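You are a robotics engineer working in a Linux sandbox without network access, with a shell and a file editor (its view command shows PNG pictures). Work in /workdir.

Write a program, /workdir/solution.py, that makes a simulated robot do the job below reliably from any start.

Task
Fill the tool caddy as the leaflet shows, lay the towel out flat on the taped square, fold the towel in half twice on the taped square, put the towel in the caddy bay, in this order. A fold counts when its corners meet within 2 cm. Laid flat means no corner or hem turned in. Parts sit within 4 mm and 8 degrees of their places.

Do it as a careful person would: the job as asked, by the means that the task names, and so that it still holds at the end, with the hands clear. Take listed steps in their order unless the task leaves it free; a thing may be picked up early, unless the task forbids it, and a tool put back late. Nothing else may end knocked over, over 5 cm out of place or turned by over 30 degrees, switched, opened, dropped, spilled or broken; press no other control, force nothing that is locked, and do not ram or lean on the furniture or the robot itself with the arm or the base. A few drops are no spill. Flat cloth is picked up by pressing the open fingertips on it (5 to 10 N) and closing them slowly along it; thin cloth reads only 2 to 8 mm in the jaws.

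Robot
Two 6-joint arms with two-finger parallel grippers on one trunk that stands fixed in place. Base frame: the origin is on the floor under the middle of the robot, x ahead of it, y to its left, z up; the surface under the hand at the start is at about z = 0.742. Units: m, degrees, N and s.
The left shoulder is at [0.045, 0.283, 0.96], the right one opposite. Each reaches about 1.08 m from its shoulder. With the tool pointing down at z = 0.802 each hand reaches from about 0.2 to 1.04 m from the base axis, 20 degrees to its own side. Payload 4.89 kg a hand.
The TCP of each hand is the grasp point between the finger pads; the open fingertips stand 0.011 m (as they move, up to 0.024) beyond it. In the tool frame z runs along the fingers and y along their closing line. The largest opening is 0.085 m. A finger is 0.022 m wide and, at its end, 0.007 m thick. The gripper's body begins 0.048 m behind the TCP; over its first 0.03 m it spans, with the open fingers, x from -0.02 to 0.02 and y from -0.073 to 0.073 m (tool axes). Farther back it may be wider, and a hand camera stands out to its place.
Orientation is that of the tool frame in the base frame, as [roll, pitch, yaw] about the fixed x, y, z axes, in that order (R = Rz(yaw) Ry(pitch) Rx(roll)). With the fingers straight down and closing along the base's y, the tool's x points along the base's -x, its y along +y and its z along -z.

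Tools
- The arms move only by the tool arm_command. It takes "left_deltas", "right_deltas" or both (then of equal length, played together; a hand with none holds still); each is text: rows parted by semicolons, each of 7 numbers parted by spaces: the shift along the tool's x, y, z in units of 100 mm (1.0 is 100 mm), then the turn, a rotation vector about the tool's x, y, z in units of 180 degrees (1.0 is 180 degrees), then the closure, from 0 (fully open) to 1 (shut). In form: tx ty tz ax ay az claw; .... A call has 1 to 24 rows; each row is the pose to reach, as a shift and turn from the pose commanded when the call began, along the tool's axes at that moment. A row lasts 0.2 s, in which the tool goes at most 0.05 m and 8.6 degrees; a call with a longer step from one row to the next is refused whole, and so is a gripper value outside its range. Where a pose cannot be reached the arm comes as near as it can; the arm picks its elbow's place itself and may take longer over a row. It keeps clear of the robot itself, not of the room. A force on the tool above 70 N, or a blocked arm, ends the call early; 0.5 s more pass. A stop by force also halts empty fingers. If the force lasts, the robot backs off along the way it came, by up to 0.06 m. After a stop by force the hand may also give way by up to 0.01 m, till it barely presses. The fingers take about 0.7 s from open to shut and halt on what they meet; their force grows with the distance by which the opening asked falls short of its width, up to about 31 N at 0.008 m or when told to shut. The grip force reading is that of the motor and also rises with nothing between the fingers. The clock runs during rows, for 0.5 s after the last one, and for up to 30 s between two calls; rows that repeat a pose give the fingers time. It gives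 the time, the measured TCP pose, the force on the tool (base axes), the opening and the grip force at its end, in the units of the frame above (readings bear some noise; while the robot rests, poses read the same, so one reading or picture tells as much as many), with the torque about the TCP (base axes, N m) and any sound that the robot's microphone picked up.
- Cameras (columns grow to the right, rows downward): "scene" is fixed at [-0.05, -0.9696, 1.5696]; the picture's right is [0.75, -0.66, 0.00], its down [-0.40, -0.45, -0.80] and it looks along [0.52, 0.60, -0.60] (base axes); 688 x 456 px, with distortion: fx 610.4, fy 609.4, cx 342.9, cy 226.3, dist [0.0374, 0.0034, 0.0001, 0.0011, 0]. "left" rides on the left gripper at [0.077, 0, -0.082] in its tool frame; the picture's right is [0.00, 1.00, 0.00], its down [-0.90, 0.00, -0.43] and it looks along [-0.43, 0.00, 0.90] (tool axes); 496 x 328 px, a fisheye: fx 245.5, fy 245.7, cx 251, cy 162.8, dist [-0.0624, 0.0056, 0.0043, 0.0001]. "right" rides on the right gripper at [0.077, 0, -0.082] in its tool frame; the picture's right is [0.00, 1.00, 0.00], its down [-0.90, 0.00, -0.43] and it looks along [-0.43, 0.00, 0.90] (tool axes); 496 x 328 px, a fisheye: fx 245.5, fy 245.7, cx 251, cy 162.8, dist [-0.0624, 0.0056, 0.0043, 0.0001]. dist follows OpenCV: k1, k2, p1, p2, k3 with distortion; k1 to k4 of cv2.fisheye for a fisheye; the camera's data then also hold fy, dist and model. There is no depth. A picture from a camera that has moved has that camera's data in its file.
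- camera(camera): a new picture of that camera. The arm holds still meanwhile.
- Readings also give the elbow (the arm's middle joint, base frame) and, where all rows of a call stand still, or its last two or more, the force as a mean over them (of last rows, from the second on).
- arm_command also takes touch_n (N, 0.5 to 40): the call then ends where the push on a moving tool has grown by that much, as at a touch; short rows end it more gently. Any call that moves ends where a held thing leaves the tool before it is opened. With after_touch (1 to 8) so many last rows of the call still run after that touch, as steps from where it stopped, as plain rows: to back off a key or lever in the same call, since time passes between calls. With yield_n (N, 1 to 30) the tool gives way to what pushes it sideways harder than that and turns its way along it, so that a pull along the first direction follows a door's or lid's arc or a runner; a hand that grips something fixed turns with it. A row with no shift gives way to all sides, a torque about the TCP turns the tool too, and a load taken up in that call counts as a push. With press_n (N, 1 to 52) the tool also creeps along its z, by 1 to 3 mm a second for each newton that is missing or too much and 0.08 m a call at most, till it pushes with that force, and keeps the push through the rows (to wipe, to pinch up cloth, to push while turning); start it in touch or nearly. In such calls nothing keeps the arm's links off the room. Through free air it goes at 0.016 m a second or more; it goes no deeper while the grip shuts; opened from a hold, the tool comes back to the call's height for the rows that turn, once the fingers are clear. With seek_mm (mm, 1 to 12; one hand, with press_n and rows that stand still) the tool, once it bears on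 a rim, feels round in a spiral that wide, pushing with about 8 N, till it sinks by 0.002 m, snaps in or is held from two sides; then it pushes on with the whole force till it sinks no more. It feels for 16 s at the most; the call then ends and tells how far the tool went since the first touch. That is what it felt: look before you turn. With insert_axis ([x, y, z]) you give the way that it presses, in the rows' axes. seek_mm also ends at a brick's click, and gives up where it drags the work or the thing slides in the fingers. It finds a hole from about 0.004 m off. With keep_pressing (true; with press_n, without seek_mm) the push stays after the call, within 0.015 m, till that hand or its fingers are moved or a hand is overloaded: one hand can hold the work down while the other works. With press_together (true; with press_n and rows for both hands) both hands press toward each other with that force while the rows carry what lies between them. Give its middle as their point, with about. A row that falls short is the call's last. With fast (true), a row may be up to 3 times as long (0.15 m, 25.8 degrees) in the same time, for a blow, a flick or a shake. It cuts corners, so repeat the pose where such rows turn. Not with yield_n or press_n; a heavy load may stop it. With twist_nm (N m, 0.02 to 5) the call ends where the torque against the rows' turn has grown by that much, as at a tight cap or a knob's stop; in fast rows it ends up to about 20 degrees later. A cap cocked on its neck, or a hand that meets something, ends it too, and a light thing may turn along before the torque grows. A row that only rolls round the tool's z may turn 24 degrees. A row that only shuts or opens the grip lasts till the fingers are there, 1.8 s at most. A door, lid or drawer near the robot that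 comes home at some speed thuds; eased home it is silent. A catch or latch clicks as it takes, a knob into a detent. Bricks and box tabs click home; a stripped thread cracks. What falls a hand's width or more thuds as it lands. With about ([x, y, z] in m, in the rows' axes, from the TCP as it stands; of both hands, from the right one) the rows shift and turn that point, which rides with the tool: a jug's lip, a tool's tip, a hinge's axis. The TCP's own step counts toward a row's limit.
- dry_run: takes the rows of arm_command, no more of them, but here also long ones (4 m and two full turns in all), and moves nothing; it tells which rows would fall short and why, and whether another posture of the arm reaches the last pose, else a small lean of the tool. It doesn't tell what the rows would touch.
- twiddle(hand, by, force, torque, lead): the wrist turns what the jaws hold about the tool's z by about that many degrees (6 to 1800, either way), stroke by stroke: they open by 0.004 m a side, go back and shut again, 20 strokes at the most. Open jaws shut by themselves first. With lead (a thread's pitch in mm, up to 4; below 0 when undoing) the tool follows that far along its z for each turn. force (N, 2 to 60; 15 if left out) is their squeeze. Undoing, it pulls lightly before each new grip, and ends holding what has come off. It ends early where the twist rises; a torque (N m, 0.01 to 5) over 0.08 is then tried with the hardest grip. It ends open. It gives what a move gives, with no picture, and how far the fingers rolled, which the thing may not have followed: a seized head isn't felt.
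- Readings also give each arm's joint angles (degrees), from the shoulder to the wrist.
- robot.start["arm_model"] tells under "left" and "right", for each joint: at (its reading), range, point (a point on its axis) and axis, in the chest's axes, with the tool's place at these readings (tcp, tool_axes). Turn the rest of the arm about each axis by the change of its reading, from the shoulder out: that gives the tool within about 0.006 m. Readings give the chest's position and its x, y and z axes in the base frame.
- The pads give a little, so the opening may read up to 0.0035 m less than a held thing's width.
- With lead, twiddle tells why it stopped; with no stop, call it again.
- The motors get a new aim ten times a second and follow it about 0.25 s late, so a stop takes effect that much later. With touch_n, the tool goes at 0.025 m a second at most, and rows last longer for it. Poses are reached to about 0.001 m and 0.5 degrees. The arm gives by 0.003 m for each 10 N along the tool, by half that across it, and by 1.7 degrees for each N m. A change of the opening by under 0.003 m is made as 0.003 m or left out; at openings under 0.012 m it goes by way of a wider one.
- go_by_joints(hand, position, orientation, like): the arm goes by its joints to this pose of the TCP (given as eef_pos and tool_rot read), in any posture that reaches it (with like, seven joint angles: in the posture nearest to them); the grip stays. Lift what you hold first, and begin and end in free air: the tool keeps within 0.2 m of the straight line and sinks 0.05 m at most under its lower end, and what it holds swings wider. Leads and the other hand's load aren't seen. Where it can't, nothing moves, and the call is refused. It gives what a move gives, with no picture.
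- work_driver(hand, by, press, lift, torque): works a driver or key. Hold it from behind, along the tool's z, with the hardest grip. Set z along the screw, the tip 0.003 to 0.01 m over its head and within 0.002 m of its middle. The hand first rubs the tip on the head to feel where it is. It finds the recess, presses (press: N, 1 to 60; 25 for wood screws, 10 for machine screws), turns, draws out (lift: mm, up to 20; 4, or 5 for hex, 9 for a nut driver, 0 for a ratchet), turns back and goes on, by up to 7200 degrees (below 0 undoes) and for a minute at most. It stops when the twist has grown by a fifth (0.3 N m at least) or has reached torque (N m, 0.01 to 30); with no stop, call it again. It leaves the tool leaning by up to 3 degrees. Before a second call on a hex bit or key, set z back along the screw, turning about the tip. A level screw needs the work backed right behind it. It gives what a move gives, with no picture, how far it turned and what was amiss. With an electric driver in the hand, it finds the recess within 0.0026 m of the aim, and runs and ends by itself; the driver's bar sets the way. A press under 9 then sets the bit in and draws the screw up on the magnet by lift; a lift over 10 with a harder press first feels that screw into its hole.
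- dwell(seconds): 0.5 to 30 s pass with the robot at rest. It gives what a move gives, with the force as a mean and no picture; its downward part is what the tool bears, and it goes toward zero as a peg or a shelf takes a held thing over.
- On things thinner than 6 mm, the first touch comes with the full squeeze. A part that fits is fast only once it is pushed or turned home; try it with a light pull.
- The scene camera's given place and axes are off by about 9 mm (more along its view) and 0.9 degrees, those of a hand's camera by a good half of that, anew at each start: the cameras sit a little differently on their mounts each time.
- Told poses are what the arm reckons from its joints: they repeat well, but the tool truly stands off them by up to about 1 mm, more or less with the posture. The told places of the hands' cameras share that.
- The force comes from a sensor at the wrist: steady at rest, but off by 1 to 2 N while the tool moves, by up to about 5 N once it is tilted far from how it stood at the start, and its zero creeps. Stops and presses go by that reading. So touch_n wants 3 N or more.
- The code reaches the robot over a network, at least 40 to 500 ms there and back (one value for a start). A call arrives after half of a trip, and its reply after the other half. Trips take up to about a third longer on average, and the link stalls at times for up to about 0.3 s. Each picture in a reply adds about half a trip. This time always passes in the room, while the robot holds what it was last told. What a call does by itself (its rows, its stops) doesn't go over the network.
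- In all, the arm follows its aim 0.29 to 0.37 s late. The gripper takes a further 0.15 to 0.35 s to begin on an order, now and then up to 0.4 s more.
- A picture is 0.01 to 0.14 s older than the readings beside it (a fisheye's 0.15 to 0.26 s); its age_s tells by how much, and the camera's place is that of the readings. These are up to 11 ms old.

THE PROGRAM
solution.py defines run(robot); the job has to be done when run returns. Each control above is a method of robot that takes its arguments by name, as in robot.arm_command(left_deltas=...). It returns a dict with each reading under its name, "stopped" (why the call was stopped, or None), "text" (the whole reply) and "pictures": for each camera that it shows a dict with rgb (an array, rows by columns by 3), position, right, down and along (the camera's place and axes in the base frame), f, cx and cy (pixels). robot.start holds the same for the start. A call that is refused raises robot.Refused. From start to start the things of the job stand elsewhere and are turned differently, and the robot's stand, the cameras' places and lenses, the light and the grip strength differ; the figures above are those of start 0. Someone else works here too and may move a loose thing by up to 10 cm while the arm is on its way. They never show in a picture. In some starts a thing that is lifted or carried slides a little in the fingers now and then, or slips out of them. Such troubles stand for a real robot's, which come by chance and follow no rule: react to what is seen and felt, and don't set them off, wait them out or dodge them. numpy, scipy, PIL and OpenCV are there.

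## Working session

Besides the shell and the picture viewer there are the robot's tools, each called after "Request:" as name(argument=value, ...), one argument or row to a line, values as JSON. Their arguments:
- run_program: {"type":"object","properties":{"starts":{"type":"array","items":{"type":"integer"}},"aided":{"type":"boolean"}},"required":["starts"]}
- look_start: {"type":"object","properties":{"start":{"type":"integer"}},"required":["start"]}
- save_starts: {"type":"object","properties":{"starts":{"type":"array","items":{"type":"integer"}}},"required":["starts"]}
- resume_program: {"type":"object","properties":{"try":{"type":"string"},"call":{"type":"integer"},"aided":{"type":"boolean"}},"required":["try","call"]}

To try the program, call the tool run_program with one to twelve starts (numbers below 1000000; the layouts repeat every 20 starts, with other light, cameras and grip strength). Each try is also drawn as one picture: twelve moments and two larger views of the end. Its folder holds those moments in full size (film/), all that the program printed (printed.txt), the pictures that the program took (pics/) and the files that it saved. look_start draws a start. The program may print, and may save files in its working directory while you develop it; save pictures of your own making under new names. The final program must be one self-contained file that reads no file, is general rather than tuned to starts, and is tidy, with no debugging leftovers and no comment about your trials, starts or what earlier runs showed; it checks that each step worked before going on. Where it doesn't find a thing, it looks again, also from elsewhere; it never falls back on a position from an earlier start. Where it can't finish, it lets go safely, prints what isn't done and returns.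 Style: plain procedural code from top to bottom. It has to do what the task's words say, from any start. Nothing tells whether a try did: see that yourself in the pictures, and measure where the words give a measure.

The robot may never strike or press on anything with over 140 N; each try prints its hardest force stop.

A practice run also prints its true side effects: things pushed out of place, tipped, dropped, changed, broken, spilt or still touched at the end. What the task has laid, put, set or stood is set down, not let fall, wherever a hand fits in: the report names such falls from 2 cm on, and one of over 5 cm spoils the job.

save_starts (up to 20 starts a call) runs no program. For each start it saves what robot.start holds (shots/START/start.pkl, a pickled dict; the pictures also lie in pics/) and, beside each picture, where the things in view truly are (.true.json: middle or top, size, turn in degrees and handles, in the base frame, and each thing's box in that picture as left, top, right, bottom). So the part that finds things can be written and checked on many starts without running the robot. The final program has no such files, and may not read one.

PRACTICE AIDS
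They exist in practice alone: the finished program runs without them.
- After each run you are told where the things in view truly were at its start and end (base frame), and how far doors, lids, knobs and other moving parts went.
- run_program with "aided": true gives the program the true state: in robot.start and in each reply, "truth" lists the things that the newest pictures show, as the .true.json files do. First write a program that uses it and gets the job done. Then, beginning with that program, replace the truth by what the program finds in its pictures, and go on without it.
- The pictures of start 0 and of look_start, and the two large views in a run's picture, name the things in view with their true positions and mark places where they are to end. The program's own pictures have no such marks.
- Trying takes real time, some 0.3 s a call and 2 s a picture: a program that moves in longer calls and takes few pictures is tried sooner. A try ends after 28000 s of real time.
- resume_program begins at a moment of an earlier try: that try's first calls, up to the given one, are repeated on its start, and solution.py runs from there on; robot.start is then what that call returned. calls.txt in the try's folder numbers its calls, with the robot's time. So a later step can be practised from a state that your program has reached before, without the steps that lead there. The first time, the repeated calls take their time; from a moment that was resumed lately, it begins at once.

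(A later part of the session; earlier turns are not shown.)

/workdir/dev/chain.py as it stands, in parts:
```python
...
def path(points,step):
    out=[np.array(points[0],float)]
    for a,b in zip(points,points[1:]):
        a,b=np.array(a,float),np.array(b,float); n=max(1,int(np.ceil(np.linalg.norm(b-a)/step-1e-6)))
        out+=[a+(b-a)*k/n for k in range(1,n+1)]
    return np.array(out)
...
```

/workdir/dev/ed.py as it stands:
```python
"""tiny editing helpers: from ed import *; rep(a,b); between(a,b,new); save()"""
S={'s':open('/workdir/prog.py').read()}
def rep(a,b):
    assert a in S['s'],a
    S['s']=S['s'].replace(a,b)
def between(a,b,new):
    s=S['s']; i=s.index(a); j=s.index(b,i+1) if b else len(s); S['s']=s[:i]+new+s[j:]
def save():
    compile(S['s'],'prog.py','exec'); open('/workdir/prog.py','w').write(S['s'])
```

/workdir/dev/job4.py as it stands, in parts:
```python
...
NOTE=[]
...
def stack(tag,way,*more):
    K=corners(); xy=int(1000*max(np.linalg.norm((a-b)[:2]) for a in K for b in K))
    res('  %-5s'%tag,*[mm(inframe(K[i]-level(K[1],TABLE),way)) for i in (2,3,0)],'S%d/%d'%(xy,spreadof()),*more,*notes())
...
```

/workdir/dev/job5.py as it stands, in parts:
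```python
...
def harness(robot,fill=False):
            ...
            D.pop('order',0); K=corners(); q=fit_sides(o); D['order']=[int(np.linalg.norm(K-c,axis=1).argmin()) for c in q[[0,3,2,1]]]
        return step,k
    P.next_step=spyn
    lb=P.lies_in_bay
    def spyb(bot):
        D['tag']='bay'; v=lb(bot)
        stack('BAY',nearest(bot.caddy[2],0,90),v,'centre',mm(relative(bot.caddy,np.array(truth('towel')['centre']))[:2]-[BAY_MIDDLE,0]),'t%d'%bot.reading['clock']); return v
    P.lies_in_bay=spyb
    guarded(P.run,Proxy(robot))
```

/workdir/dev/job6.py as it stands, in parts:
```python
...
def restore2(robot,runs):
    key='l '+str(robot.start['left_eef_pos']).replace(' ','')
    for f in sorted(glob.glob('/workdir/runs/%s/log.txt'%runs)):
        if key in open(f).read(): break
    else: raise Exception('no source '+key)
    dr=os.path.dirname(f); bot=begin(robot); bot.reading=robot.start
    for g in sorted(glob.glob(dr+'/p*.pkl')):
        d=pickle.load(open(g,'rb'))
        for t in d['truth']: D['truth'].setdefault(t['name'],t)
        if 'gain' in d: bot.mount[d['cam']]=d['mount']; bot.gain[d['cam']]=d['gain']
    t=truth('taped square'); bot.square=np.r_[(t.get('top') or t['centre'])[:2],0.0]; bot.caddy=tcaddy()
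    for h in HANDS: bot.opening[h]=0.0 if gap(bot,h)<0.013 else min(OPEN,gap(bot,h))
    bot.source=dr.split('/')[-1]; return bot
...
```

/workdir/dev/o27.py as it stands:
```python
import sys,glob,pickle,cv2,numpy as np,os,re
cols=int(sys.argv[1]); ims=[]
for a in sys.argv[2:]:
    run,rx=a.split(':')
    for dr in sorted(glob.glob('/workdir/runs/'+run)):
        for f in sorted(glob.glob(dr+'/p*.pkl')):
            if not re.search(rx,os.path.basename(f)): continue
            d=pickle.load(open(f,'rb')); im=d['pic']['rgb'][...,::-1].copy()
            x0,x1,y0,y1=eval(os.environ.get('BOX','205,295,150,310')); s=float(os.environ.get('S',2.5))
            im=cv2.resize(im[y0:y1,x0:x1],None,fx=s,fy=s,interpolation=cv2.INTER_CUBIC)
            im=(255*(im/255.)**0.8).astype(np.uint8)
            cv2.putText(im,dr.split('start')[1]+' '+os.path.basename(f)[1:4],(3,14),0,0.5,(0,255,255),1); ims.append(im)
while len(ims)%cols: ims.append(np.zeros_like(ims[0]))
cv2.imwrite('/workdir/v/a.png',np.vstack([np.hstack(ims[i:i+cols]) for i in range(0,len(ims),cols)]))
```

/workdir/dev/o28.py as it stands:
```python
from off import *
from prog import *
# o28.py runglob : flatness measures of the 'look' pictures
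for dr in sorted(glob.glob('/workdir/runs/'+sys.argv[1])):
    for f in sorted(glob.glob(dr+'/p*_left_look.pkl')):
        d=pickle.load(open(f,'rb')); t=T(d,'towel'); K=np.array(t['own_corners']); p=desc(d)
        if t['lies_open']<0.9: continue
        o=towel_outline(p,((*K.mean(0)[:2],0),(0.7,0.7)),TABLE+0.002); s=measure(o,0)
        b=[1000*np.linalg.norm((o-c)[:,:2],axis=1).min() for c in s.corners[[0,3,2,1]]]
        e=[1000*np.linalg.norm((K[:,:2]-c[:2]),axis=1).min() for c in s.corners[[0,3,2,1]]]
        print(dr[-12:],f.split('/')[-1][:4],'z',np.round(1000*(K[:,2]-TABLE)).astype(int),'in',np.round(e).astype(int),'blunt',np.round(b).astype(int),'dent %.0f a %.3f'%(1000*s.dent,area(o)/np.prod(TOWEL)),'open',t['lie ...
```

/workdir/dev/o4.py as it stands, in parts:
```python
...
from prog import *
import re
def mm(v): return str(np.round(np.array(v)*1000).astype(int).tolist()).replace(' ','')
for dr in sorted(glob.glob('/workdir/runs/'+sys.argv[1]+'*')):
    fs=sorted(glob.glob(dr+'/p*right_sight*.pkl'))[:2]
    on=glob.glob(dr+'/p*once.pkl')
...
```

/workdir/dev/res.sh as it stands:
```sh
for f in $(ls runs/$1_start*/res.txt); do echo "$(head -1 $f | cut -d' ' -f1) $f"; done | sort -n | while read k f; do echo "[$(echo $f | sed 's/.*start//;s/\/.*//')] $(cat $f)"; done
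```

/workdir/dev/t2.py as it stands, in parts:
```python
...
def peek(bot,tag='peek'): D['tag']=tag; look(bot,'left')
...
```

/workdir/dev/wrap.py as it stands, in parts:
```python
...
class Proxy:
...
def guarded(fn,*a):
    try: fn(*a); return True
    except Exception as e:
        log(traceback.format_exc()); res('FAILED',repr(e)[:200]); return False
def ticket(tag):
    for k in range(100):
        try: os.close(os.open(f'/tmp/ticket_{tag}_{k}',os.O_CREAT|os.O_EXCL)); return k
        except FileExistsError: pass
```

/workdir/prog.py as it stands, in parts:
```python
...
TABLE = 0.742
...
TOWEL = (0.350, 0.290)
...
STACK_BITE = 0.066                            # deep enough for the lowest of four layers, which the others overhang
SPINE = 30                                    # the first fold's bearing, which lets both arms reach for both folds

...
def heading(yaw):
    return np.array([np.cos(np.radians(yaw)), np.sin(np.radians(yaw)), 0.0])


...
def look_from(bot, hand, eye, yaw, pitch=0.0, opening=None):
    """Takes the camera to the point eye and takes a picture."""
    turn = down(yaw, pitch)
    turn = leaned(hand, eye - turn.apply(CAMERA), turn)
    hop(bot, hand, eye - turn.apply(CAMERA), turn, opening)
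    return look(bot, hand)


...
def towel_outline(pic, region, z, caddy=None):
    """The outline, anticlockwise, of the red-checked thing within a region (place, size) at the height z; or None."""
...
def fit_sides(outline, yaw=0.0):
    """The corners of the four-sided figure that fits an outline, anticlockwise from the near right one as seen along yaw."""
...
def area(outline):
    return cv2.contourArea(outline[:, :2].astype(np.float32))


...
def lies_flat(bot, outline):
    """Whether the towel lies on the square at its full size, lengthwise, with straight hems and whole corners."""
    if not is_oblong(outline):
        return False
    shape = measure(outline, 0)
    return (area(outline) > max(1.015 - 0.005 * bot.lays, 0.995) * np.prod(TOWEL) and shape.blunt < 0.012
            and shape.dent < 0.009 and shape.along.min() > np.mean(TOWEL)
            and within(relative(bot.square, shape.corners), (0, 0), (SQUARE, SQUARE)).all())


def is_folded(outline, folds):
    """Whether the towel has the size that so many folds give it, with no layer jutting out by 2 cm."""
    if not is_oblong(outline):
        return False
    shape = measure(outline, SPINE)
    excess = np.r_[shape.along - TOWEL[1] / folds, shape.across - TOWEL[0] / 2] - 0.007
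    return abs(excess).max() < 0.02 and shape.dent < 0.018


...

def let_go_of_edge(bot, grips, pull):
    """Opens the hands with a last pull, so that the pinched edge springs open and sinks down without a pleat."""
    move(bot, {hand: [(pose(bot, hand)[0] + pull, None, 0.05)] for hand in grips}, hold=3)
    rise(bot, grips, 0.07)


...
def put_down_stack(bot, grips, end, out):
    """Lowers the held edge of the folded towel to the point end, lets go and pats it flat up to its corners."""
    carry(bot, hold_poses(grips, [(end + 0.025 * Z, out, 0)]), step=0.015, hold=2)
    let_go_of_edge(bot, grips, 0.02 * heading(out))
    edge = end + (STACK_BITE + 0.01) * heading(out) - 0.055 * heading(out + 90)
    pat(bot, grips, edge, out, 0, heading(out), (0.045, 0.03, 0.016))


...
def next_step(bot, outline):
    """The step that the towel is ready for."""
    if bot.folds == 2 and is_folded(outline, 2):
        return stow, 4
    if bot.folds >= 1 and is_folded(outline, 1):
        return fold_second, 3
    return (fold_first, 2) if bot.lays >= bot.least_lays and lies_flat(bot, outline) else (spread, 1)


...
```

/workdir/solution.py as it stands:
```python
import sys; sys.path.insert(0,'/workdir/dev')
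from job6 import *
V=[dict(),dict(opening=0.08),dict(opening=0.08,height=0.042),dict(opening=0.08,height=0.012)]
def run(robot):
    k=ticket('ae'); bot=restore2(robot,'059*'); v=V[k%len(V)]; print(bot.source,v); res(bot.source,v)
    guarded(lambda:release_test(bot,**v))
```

Request:
resume_program(
  try="059_start404",
  call=123,
  aided=true,
)

```text
start 404: the program crashed; ended at 234 s after 0 calls; force stops 0; side effects: gk towel is still touched; picture: runs/060_start404/film.png
truly, at the start (base frame, m): tool caddy middle [0.491, -0.206, 0.756], turned -103.0 degrees; agate mortar middle [0.377, -0.425, 0.761], turned -90.0 degrees; brass sieve middle [0.45, -0.425, 0.76], turned -90.0 degrees; agate pestle middle [0.508, -0.425, 0.783], turned -90.0 degrees; powder brush middle [0.559, -0.425, 0.797], turned -90.0 degrees; micro spatula middle [0.61, -0.425, 0.802], turned -90.0 degrees; towel middle [0.442, 0.036, 0.759], its own corners [[0.397, -0.03, 0.743], [0.421, 0.099, 0.753], [0.436, 0.19, 0.743], [0.553, -0.022, 0.743]], 32% lying open; taped square top [0.55, 0.16, 0.742], turned -90.0 degrees; caddy bay top [0.455, -0.198, 0.746], turned -103.0 degrees; white drying tray middle [0.49, -0.425, 0.754], turned -90.0 degrees; grinding kit leaflet middle [0.807, -0.232, 0.875], turned -91.0 degrees
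truly, at the end (base frame, m): tool caddy middle [0.491, -0.206, 0.756], turned -103.0 degrees; agate mortar middle [0.377, -0.425, 0.761], turned -90.0 degrees; brass sieve middle [0.45, -0.425, 0.76], turned -90.0 degrees; agate pestle middle [0.508, -0.425, 0.783], turned -90.0 degrees; powder brush middle [0.559, -0.425, 0.797], turned -90.0 degrees; micro spatula middle [0.61, -0.425, 0.802], turned -90.0 degrees; towel middle [0.437, -0.193, 0.763], its own corners [[0.474, -0.257, 0.816], [0.488, -0.254, 0.763], [0.48, -0.259, 0.777], [0.483, -0.256, 0.789]], 20% lying open; taped square top [0.55, 0.16, 0.742], turned -90.0 degrees; caddy bay top [0.455, -0.198, 0.746], turned -103.0 degrees; white drying tray middle [0.49, -0.425, 0.754], turned -90.0 degrees; grinding kit leaflet middle [0.807, -0.232, 0.875], turned -91.0 degrees
Traceback (most recent call last):
  File "solution.py", line 5, in run
    k=ticket('ae'); bot=restore2(robot,'059*'); v=V[k%len(V)]; print(bot.source,v); res(bot.source,v)
                        ~~~~~~~~^^^^^^^^^^^^^^
  File "/workdir/dev/job6.py", line 39, in restore2
    else: raise Exception('no source '+key)
          ^^^^^^^^^^^^^^^^^^^^^^^^^^^^^^^^^
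Exception: no source l [0.4574,-0.2109,0.7951]
```

Request:
resume_program(
  try="059_start404",
  call=123,
  aided=true,
)

```text
start 404: the program crashed; ended at 234 s after 0 calls; force stops 0; side effects: gk towel is still touched; picture: runs/061_start404/film.png
truly, at the start (base frame, m): tool caddy middle [0.491, -0.206, 0.756], turned -103.0 degrees; agate mortar middle [0.377, -0.425, 0.761], turned -90.0 degrees; brass sieve middle [0.45, -0.425, 0.76], turned -90.0 degrees; agate pestle middle [0.508, -0.425, 0.783], turned -90.0 degrees; powder brush middle [0.559, -0.425, 0.797], turned -90.0 degrees; micro spatula middle [0.61, -0.425, 0.802], turned -90.0 degrees; towel middle [0.442, 0.036, 0.759], its own corners [[0.397, -0.03, 0.743], [0.421, 0.099, 0.753], [0.436, 0.19, 0.743], [0.553, -0.022, 0.743]], 32% lying open; taped square top [0.55, 0.16, 0.742], turned -90.0 degrees; caddy bay top [0.455, -0.198, 0.746], turned -103.0 degrees; white drying tray middle [0.49, -0.425, 0.754], turned -90.0 degrees; grinding kit leaflet middle [0.807, -0.232, 0.875], turned -91.0 degrees
truly, at the end (base frame, m): tool caddy middle [0.491, -0.206, 0.756], turned -103.0 degrees; agate mortar middle [0.377, -0.425, 0.761], turned -90.0 degrees; brass sieve middle [0.45, -0.425, 0.76], turned -90.0 degrees; agate pestle middle [0.508, -0.425, 0.783], turned -90.0 degrees; powder brush middle [0.559, -0.425, 0.797], turned -90.0 degrees; micro spatula middle [0.61, -0.425, 0.802], turned -90.0 degrees; towel middle [0.437, -0.193, 0.763], its own corners [[0.474, -0.257, 0.816], [0.488, -0.254, 0.763], [0.48, -0.259, 0.777], [0.483, -0.256, 0.789]], 20% lying open; taped square top [0.55, 0.16, 0.742], turned -90.0 degrees; caddy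 bay top [0.455, -0.198, 0.746], turned -103.0 degrees; white drying tray middle [0.49, -0.425, 0.754], turned -90.0 degrees; grinding kit leaflet middle [0.807, -0.232, 0.875], turned -91.0 degrees
Traceback (most recent call last):
  File "solution.py", line 5, in run
    k=ticket('ae'); bot=restore2(robot,'059*'); v=V[k%len(V)]; print(bot.source,v); res(bot.source,v)
                        ~~~~~~~~^^^^^^^^^^^^^^
  File "/workdir/dev/job6.py", line 39, in restore2
    else: raise Exception('no source '+key)
          ^^^^^^^^^^^^^^^^^^^^^^^^^^^^^^^^^
Exception: no source l [0.4574,-0.2109,0.7951]
```

Request:
resume_program(
  try="059_start404",
  call=123,
  aided=true,
)

```text
start 404: the program crashed; ended at 234 s after 0 calls; force stops 0; side effects: gk towel is still touched; picture: runs/062_start404/film.png
truly, at the start (base frame, m): tool caddy middle [0.491, -0.206, 0.756], turned -103.0 degrees; agate mortar middle [0.377, -0.425, 0.761], turned -90.0 degrees; brass sieve middle [0.45, -0.425, 0.76], turned -90.0 degrees; agate pestle middle [0.508, -0.425, 0.783], turned -90.0 degrees; powder brush middle [0.559, -0.425, 0.797], turned -90.0 degrees; micro spatula middle [0.61, -0.425, 0.802], turned -90.0 degrees; towel middle [0.442, 0.036, 0.759], its own corners [[0.397, -0.03, 0.743], [0.421, 0.099, 0.753], [0.436, 0.19, 0.743], [0.553, -0.022, 0.743]], 32% lying open; taped square top [0.55, 0.16, 0.742], turned -90.0 degrees; caddy bay top [0.455, -0.198, 0.746], turned -103.0 degrees; white drying tray middle [0.49, -0.425, 0.754], turned -90.0 degrees; grinding kit leaflet middle [0.807, -0.232, 0.875], turned -91.0 degrees
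truly, at the end (base frame, m): tool caddy middle [0.491, -0.206, 0.756], turned -103.0 degrees; agate mortar middle [0.377, -0.425, 0.761], turned -90.0 degrees; brass sieve middle [0.45, -0.425, 0.76], turned -90.0 degrees; agate pestle middle [0.508, -0.425, 0.783], turned -90.0 degrees; powder brush middle [0.559, -0.425, 0.797], turned -90.0 degrees; micro spatula middle [0.61, -0.425, 0.802], turned -90.0 degrees; towel middle [0.437, -0.193, 0.763], its own corners [[0.474, -0.257, 0.816], [0.488, -0.254, 0.763], [0.48, -0.259, 0.777], [0.483, -0.256, 0.789]], 20% lying open; taped square top [0.55, 0.16, 0.742], turned -90.0 degrees; caddy bay top [0.455, -0.198, 0.746], turned -103.0 degrees; white drying tray middle [0.49, -0.425, 0.754], turned -90.0 degrees; grinding kit leaflet middle [0.807, -0.232, 0.875], turned -91.0 degrees
Traceback (most recent call last):
  File "solution.py", line 5, in run
    k=ticket('ae'); bot=restore2(robot,'059*'); v=V[k%len(V)]; print(bot.source,v); res(bot.source,v)
                        ~~~~~~~~^^^^^^^^^^^^^^
  File "/workdir/dev/job6.py", line 39, in restore2
    else: raise Exception('no source '+key)
          ^^^^^^^^^^^^^^^^^^^^^^^^^^^^^^^^^
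Exception: no source l [0.4574,-0.2109,0.7951]
```

Request:
resume_program(
  try="059_start404",
  call=123,
  aided=true,
)

```text
start 404: the program crashed; ended at 234 s after 0 calls; force stops 0; side effects: gk towel is still touched; picture: runs/063_start404/film.png
truly, at the start (base frame, m): tool caddy middle [0.491, -0.206, 0.756], turned -103.0 degrees; agate mortar middle [0.377, -0.425, 0.761], turned -90.0 degrees; brass sieve middle [0.45, -0.425, 0.76], turned -90.0 degrees; agate pestle middle [0.508, -0.425, 0.783], turned -90.0 degrees; powder brush middle [0.559, -0.425, 0.797], turned -90.0 degrees; micro spatula middle [0.61, -0.425, 0.802], turned -90.0 degrees; towel middle [0.442, 0.036, 0.759], its own corners [[0.397, -0.03, 0.743], [0.421, 0.099, 0.753], [0.436, 0.19, 0.743], [0.553, -0.022, 0.743]], 32% lying open; taped square top [0.55, 0.16, 0.742], turned -90.0 degrees; caddy bay top [0.455, -0.198, 0.746], turned -103.0 degrees; white drying tray middle [0.49, -0.425, 0.754], turned -90.0 degrees; grinding kit leaflet middle [0.807, -0.232, 0.875], turned -91.0 degrees
truly, at the end (base frame, m): tool caddy middle [0.491, -0.206, 0.756], turned -103.0 degrees; agate mortar middle [0.377, -0.425, 0.761], turned -90.0 degrees; brass sieve middle [0.45, -0.425, 0.76], turned -90.0 degrees; agate pestle middle [0.508, -0.425, 0.783], turned -90.0 degrees; powder brush middle [0.559, -0.425, 0.797], turned -90.0 degrees; micro spatula middle [0.61, -0.425, 0.802], turned -90.0 degrees; towel middle [0.437, -0.193, 0.763], its own corners [[0.474, -0.257, 0.816], [0.488, -0.254, 0.763], [0.48, -0.259, 0.777], [0.483, -0.256, 0.789]], 20% lying open; taped square top [0.55, 0.16, 0.742], turned -90.0 degrees; caddy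 bay top [0.455, -0.198, 0.746], turned -103.0 degrees; white drying tray middle [0.49, -0.425, 0.754], turned -90.0 degrees; grinding kit leaflet middle [0.807, -0.232, 0.875], turned -91.0 degrees
Traceback (most recent call last):
  File "solution.py", line 5, in run
    k=ticket('ae'); bot=restore2(robot,'059*'); v=V[k%len(V)]; print(bot.source,v); res(bot.source,v)
                        ~~~~~~~~^^^^^^^^^^^^^^
  File "/workdir/dev/job6.py", line 39, in restore2
    else: raise Exception('no source '+key)
          ^^^^^^^^^^^^^^^^^^^^^^^^^^^^^^^^^
Exception: no source l [0.4574,-0.2109,0.7951]
```

```bash
cd /workdir; BOX='110,400,40,300' S=1.15 python dev/o27.py 4 '06[0-3]*:.'
```

```text
Traceback (most recent call last):
  File "/workdir/dev/o27.py", line 14, in <module>
    cv2.imwrite('/workdir/v/a.png',np.vstack([np.hstack(ims[i:i+cols]) for i in range(0,len(ims),cols)]))
                                   ~~~~~~~~~^^^^^^^^^^^^^^^^^^^^^^^^^^^^^^^^^^^^^^^^^^^^^^^^^^^^^^^^^^^^
    return _nx.concatenate(arrs, 0, dtype=dtype, casting=casting)
           ~~~~~~~~~~~~~~~^^^^^^^^^^^^^^^^^^^^^^^^^^^^^^^^^^^^^^^
ValueError: need at least one array to concatenate
```

View /workdir/v/a.png

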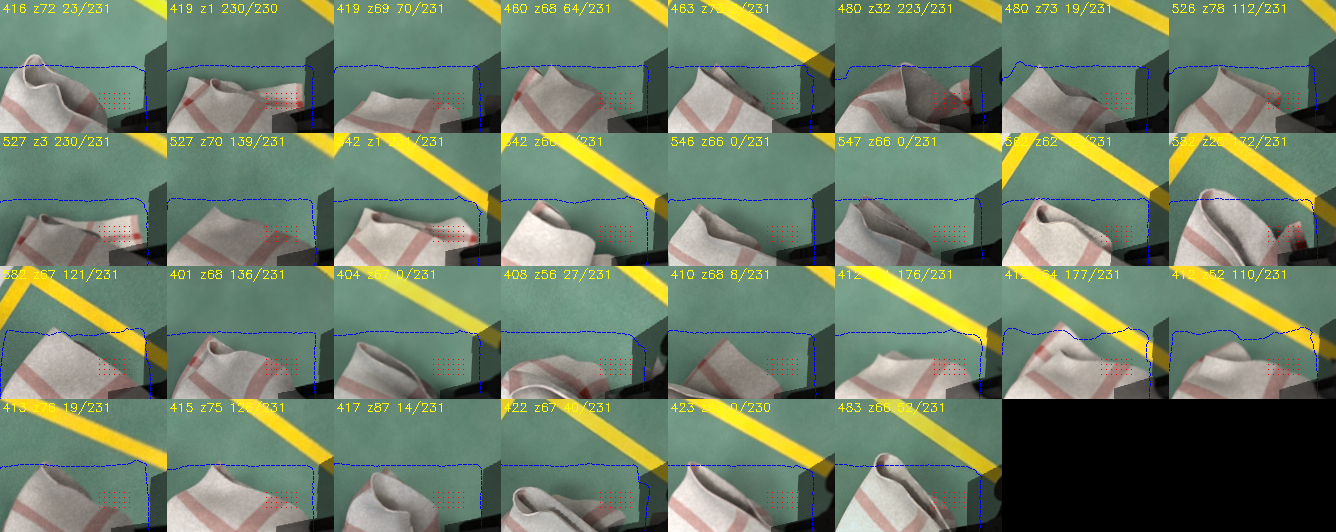

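```bash
cd /workdir; python - <<'E'
s=open('dev/job6.py').read()
a=s.index("    key='l '+str"); b=s.index("    dr=os.path.dirname(f)")
s=s[:a]+'''    import re
    def near(f): return min(np.abs(np.array(eval(m))-robot.start['left_eef_pos']).max() for m in re.findall(r' l (\\[[^\\]]*\\])',open(f).read()))
    f=min(glob.glob('/workdir/runs/%s/log.txt'%runs),key=near)
'''+s[b:]
open('dev/job6.py','w').write(s)
E
sed -i "s/ticket('ae')/ticket('af')/" solution.py; python - <<'E'
import sys,os; os.makedirs('/tmp/t1',exist_ok=True); os.chdir('/tmp/t1'); sys.path.insert(0,'/workdir/dev')
from job6 import *
class R: 
    start=dict(left_eef_pos=[0.4574,-0.2109,0.7951],left_finger_gap=0.0087,right_finger_gap=0.085); Refused=Exception
b=restore2(R(),'059*'); print(b.source,b.caddy,b.opening)
E
```

```text
059_start404 [  0.60305256  -0.23186937 -13.        ] {'left': 0.0, 'right': 0.085}
```

Request:
resume_program(
  try="059_start404",
  call=123,
  aided=true,
)

```text
start 404: the program ran to its end; ended at 260 s after 18 calls; force stops 0; side effects: none; picture: runs/064_start404/film.png
truly, at the start (base frame, m): tool caddy middle [0.491, -0.206, 0.756], turned -103.0 degrees; agate mortar middle [0.377, -0.425, 0.761], turned -90.0 degrees; brass sieve middle [0.45, -0.425, 0.76], turned -90.0 degrees; agate pestle middle [0.508, -0.425, 0.783], turned -90.0 degrees; powder brush middle [0.559, -0.425, 0.797], turned -90.0 degrees; micro spatula middle [0.61, -0.425, 0.802], turned -90.0 degrees; towel middle [0.442, 0.036, 0.759], its own corners [[0.397, -0.03, 0.743], [0.421, 0.099, 0.753], [0.436, 0.19, 0.743], [0.553, -0.022, 0.743]], 32% lying open; taped square top [0.55, 0.16, 0.742], turned -90.0 degrees; caddy bay top [0.455, -0.198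, 0.746], turned -103.0 degrees; white drying tray middle [0.49, -0.425, 0.754], turned -90.0 degrees; grinding kit leaflet middle [0.807, -0.232, 0.875], turned -91.0 degrees
truly, at the end (base frame, m): tool caddy middle [0.491, -0.206, 0.756], turned -103.0 degrees; agate mortar middle [0.377, -0.425, 0.761], turned -90.0 degrees; brass sieve middle [0.45, -0.425, 0.76], turned -90.0 degrees; agate pestle middle [0.508, -0.425, 0.783], turned -90.0 degrees; powder brush middle [0.559, -0.425, 0.797], turned -90.0 degrees; micro spatula middle [0.61, -0.425, 0.802], turned -90.0 degrees; towel middle [0.458, -0.198, 0.754], its own corners [[0.527, -0.283, 0.754], [0.514, -0.282, 0.747], [0.53, -0.275, 0.747], [0.533, -0.279, 0.751]], 24% lying open; taped square top [0.55, 0.16, 0.742], turned -90.0 degrees; caddy bay top [0.455, -0.198, 0.746], turned -103.0 degrees; white drying tray middle [0.49, -0.425, 0.754], turned -90.0 degrees; grinding kit leaflet middle [0.807, -0.232, 0.875], turned -91.0 degrees
059_start404 {}
held   c1[40,-35,17] [-7,-7,31] [-4,-3,43] [-13,-6,70] S54
open   c1[64,-57,1] [6,11,2] [10,10,4] [9,6,4] S14
up     c1[64,-57,1] [6,11,2] [10,10,4] [9,6,4] S14
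pat    c1[71,-56,1] [14,10,1] [18,7,5] [13,2,8] S19
```

```bash
cd /workdir; for r in 048 049; do bash dev/res.sh $r | grep -B2 "BAY" | grep -v "^--" | cut -c1-75; done | paste - - - | awk '{gsub(/ +/," "); print}' | cut -c1-200
```

```text
 laid [13,-99,45] [12,-99,61] [10,-117,67] S117/132	 free [45,-92,18] [48,-108,27] [43,-118,27] S125/127	 BAYA [57,-102,12] [52,-114,13] [46,-119,13] S127/128 centre [8,7]
 laid [-4,7,32] [6,8,39] [-14,-3,74] S22/50	 free [13,4,5] [11,2,9] [8,0,24] S13/20	 BAYA [13,4,5] [12,2,8] [9,0,18] S13/15 centre [5,-4]
 laid [6,17,5] [21,3,11] [15,-1,46] S21/45	 free [25,18,7] [26,-15,15] [24,-8,29] S33/34	 BAYB [33,-6,5] [32,-13,7] [30,-11,12] S34/34 centre [0,-5]
 laid [7,6,30] [9,-8,44] [-23,-24,67] S42/56	 free [8,5,5] [3,-9,11] [0,-9,17] S16/20	 BAYA [8,4,5] [3,-10,8] [0,-11,11] S17/18 centre [-10,-7]
 laid [1,3,35] [10,-6,42] [-5,-10,69] S16/42	 free [8,2,5] [4,-12,10] [2,-12,15] S15/18	 BAYB [9,2,5] [5,-12,9] [3,-12,12] S15/17 centre [1,-9]
 laid [1,-1,33] [7,1,42] [-12,-1,61] S19/36	 free [4,-1,5] [5,-5,11] [2,-1,21] S7/16	 BAYA [6,-2,5] [6,-5,9] [2,-2,17] S7/12 centre [6,-5]
 laid [6,-2,44] [8,-18,48] [-16,-29,73] S34/46	 free [6,4,5] [6,-5,5] [2,-9,18] S13/19	 BAYB [7,4,5] [8,-8,6] [4,-10,15] S14/17 centre [13,-10]
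 laid [10,1,5] [80,-96,36] [68,-75,59] S124/128	 free [9,1,5] [107,-101,5] [99,-103,7] S147/147	 BAYA [10,1,5] [108,-105,5] [105,-108,6] S150/150 centre [-9,-8]
 laid [-2,-5,46] [9,-7,53] [-35,-19,69] S45/48	 free [-9,-10,6] [-1,-12,8] [-5,-14,15] S14/17	 BAYA [-9,-10,6] [-1,-12,7] [-5,-14,13] S14/16 centre [-8,-6]
 laid [-8,-5,53] [1,-10,48] [-18,-15,74] S23/53	 free [1,-4,9] [10,-15,6] [5,-20,22] S20/26	 BAYB [1,-5,6] [11,-16,5] [6,-19,15] S20/22 centre [-3,-6]
 laid [19,-46,5] [59,-151,37] [45,-161,56] S166/174	 free [14,-47,5] [63,-154,5] [60,-153,12] S166/166	 BAYA [12,-46,5] [63,-158,5] [59,-159,10] S170/170 centre [-2,21]
 laid [1,3,32] [12,1,36] [-8,-5,71] S20/46	 free [6,3,5] [6,-7,7] [5,-6,25] S10/21	 BAYA [8,3,5] [7,-7,6] [5,-6,17] S10/15 centre [6,-8]
 laid [1,17,18] [6,-2,16] [-29,-29,69] S55/75	 free [-2,24,5] [5,-12,14] [2,-12,33] S36/45	 BAYB [12,7,5] [6,-8,7] [4,-7,14] S15/17 centre [0,-5]
 laid [-3,-8,34] [1,-8,42] [-35,-28,69] S44/63	 free [8,10,5] [4,7,7] [1,-1,23] S13/22	 BAYA [10,10,5] [6,4,7] [3,1,13] S14/14 centre [-8,-5]
 laid [4,6,30] [-7,-3,63] [-12,-10,62] S22/38	 free [11,8,5] [10,2,6] [4,-3,18] S13/18	 BAYB [11,8,5] [11,2,7] [4,-5,14] S13/16 centre [-3,-5]
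 laid [68,-121,29] [76,-118,40] [63,-126,58] S140/150	 free [107,-120,5] [104,-123,11] [95,-126,18] S161/161	 BAYA [108,-122,5] [103,-125,9] [94,-128,14] S162/162 centre [6,11]
 laid [0,7,58] [7,18,58] [-4,19,75] S19/31	 free [2,6,5] [7,13,12] [-6,10,25] S14/22	 BAYA [5,7,5] [7,13,7] [-2,9,20] S14/17 centre [7,-6]
 laid [30,71,5] [6,42,20] [-12,6,48] S77/88	 free [30,70,5] [9,43,9] [3,6,19] S76/76	 BAYB [28,70,5] [8,43,10] [4,3,15] S75/75 centre [-26,2]
 laid [5,4,34] [-1,-4,49] [-44,-18,74] S53/66	 free [10,7,7] [8,3,10] [5,0,22] S12/17	 BAYA [10,6,7] [9,2,8] [8,0,10] S11/11 centre [-4,-4]
 laid [-6,3,35] [3,2,45] [-26,-5,73] S29/52	 free [8,6,5] [6,1,12] [5,-3,23] S10/20	 BAYB [10,7,5] [7,2,9] [6,-2,15] S12/14 centre [3,-13]
 ONCE [-2,5,0] [-1,6,2] top 8 len [181,178] g[20,28]	 TWICE [5,2,1] [13,-4,7] [7,-1,12] S13/14 g[36,56]	 BAY [22,-28,5] [28,-42,10] [21,-48,14] S51/52 centre [-9,4] t330 g[36] 
 ONCE [-4,3,1] [1,6,2] top 8 len [183,179] g[27,27]	 TWICE [3,4,2] [9,0,10] [8,3,15] S9/16 g[48,33]	 BAY [4,3,6] [14,0,9] [10,0,10] S13/14 centre [0,9] t362 g[63] left0.22 
 ONCE [-3,2,2] [11,14,1] top 16 len [181,170] g[24,28]	 TWICE [4,1,4] [2,0,16] [-24,3,13] S28/29 g[40,32]	 BAY [12,11,5] [7,-1,16] [-12,-5,15] S28/30 centre [1,-4] t453 g[48] lef
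 ONCE [-6,17,3] [-6,8,2] top 24 len [152,180] g[30,30]	 TWICE [22,1,2] [22,-17,5] [26,-16,13] S30/32 g[27,34]	 BAY [21,11,6] [26,-13,5] [25,-21,11] S32/33 centre [4,-11] t341 g[91] l
 ONCE [-17,12,6] [1,21,1] top 15 len [180,177] g[23,27]	 TWICE [11,17,4] [-1,-2,10] [2,5,15] S22/22 g[43,35]	 BAY [7,24,5] [-6,-9,7] [-3,-8,12] S36/36 centre [0,3] t363 g[74] left0.
 ONCE [-1,0,2] [3,15,2] top 13 len [181,176] g[29,29]	 TWICE [6,7,2] [0,1,16] [-13,2,15] S19/23 g[44,31]	 BAY [14,4,5] [8,-3,13] [3,-1,14] S14/15 centre [-2,0] t381 g[60] left0.
 ONCE [-1,1,2] [-4,6,1] top 12 len [183,181] g[24,64]	 TWICE [2,1,2] [5,8,11] [-2,2,14] S8/13 g[84,64]	 BAY [6,-3,6] [5,-6,8] [1,-13,12] S13/14 centre [4,-4] t389 g[60] left0.
```

```bash
cd /workdir/dev; python o28.py '05[02]*' | awk '{gsub(/ +/," "); print}' | cut -c5-110; sed -n '/^def look_from/,/^def grid/p' ../prog.py
```

```text
start416 p033 z [1 1 1 2] in [2 1 3 2] blunt [2 2 3 3] dent 3 a 1.020 open 0.98
start419 p018 z [1 1 1 1] in [3 3 5 2] blunt [3 1 5 3] dent 3 a 1.028 open 0.98
start460 p033 z [1 1 1 2] in [7 3 6 7] blunt [5 1 7 1] dent 6 a 1.025 open 0.98
start463 p016 z [1 1 1 2] in [4 0 2 4] blunt [2 2 4 3] dent 3 a 1.029 open 0.97
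start480 p017 z [1 1 1 1] in [ 4 4 11 31] blunt [ 4 1 11 26] dent 22 a 1.008 open 0.96
start480 p020 z [2 2 1 9] in [4 6 7 2] blunt [2 2 4 1] dent 4 a 1.025 open 0.98
start526 p021 z [1 1 1 1] in [10 7 35 6] blunt [7 5 3 3] dent 27 a 0.957 open 0.91
start526 p024 z [2 3 1 1] in [7 4 1 5] blunt [5 3 4 3] dent 5 a 1.023 open 0.99
start527 p019 z [1 1 1 3] in [4 5 4 5] blunt [2 5 4 5] dent 5 a 1.031 open 0.99
start527 p022 z [1 1 2 3] in [5 4 4 3] blunt [5 2 3 3] dent 4 a 1.035 open 0.98
start542 p019 z [ 2 15 2 5] in [5 9 3 2] blunt [3 4 4 1] dent 3 a 1.037 open 0.99
start546 p038 z [1 1 4 1] in [5 3 5 4] blunt [5 0 1 4] dent 7 a 1.015 open 0.97
start547 p019 z [1 1 1 1] in [5 3 4 1] blunt [4 3 5 2] dent 3 a 1.024 open 0.97
start562 p019 z [ 2 14 1 13] in [5 7 4 2] blunt [3 3 4 3] dent 4 a 1.026 open 0.99
start582 p035 z [ 2 16 1 16] in [ 682 7 30 1663] blunt [ 483 1 33 1664] dent 170 a 1.473 open 0.98
start582 p038 z [ 3 3 1 11] in [6 3 4 2] blunt [5 2 6 3] dent 5 a 1.042 open 0.97
def look_from(bot, hand, eye, yaw, pitch=0.0, opening=None):
    """Takes the camera to the point eye and takes a picture."""
    turn = down(yaw, pitch)
    turn = leaned(hand, eye - turn.apply(CAMERA), turn)
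    hop(bot, hand, eye - turn.apply(CAMERA), turn, opening)
    return look(bot, hand)


def grid(place, size, cell, z):
```

```bash
cd /workdir/dev; python - <<'E'
from ed import *
rep('''    return (area(outline) > max(1.015 - 0.005 * bot.lays, 0.995) * np.prod(TOWEL) and shape.blunt < 0.012
            and shape.dent < 0.009 and shape.along.min() > np.mean(TOWEL)
''','''    creases = min(bot.lays, 4)  # each pinch leaves the hems a little shorter and more ragged
    return (area(outline) > (1.015 - 0.005 * creases) * np.prod(TOWEL) and shape.blunt < 0.0075 + 0.002 * creases
            and shape.dent < 0.008 + 0.001 * creases and shape.along.min() > np.mean(TOWEL)
''')
rep('''def is_folded(''','''def near_corner_curls(bot, outline):
    """Whether a near corner of the flat towel stands up: seen at a slant, it then juts out of the outline."""
    corners, seen = fit_sides(outline), outline[:, :2].astype(np.float32)
    middle = corners.mean(axis=0)
    pic = look_from(bot, "left", middle + (0.08, 0.12, 0.26), -90, 0, 0.02)
    slant = towel_outline(pic, ((*middle[:2], 0), (0.6, 0.6)), TABLE + 0.002, bot.caddy)
    near = [] if slant is None else slant[np.linalg.norm(slant[:, None] - corners[[0, 3]], axis=2).min(axis=1) < 0.04]
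    return min((cv2.pointPolygonTest(seen, tuple(map(float, p[:2])), True) for p in near), default=0) < -0.007


def is_folded(''')
rep('''    return (fold_first, 2) if bot.lays >= bot.least_lays and lies_flat(bot, outline) else (spread, 1)
''','''    if bot.lays < bot.least_lays or not lies_flat(bot, outline) or bot.lays == 1 and near_corner_curls(bot, outline):
        return spread, 1
    return fold_first, 2
''')
rep('''def let_go_of_edge(bot, grips, pull):''','''def let_go_of_edge(bot, grips, pull, opening=0.05):''')
rep("+ pull, None, 0.05)]","+ pull, None, opening)]")
rep("let_go_of_edge(bot, grips, 0.02 * heading(out))","let_go_of_edge(bot, grips, 0.02 * heading(out), WIDE)")
rep("heading(out), (0.045, 0.03, 0.016))","heading(out), (0.016, 0.03))")
rep("SPINE = 30 ","WIDE = 0.05\nSPINE = 30 ")
save()
s=open('job5.py').read()
s=s.replace("    guarded(P.run,Proxy(robot))",'''    nc=P.near_corner_curls
    def spyk(bot,o):
        D['tag']='slant'; v=nc(bot,o); NOTE.append('curl%d'%v); return v
    P.near_corner_curls=spyk
    if D.get('pats'):
        pt=P.pat
        def spyt(bot,G,e,out,w,a,backs=(0.03,0.016)):
            if sys._getframe(1).f_code.co_name!='put_down_stack': return pt(bot,G,e,out,w,a,backs)
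            for b in backs:
                peek(bot,'prepat'); stack('pre%d'%(1000*b),out); pt(bot,G,e,out,w,a,(b,))
        P.pat=spyt
    guarded(P.run,Proxy(robot))''')
open('job5.py','w').write(s)
E
cd ..; cat > solution.py <<'E'
import sys; sys.path.insert(0,'/workdir/dev')
from job5 import *
def run(robot):
    k=ticket('ag'); D['pats']=True
    if k%2: P.WIDE=0.08
    res('wide',P.WIDE)
    harness(robot,fill=False)
E
python -c "import prog"
```

```text
(no output)
```

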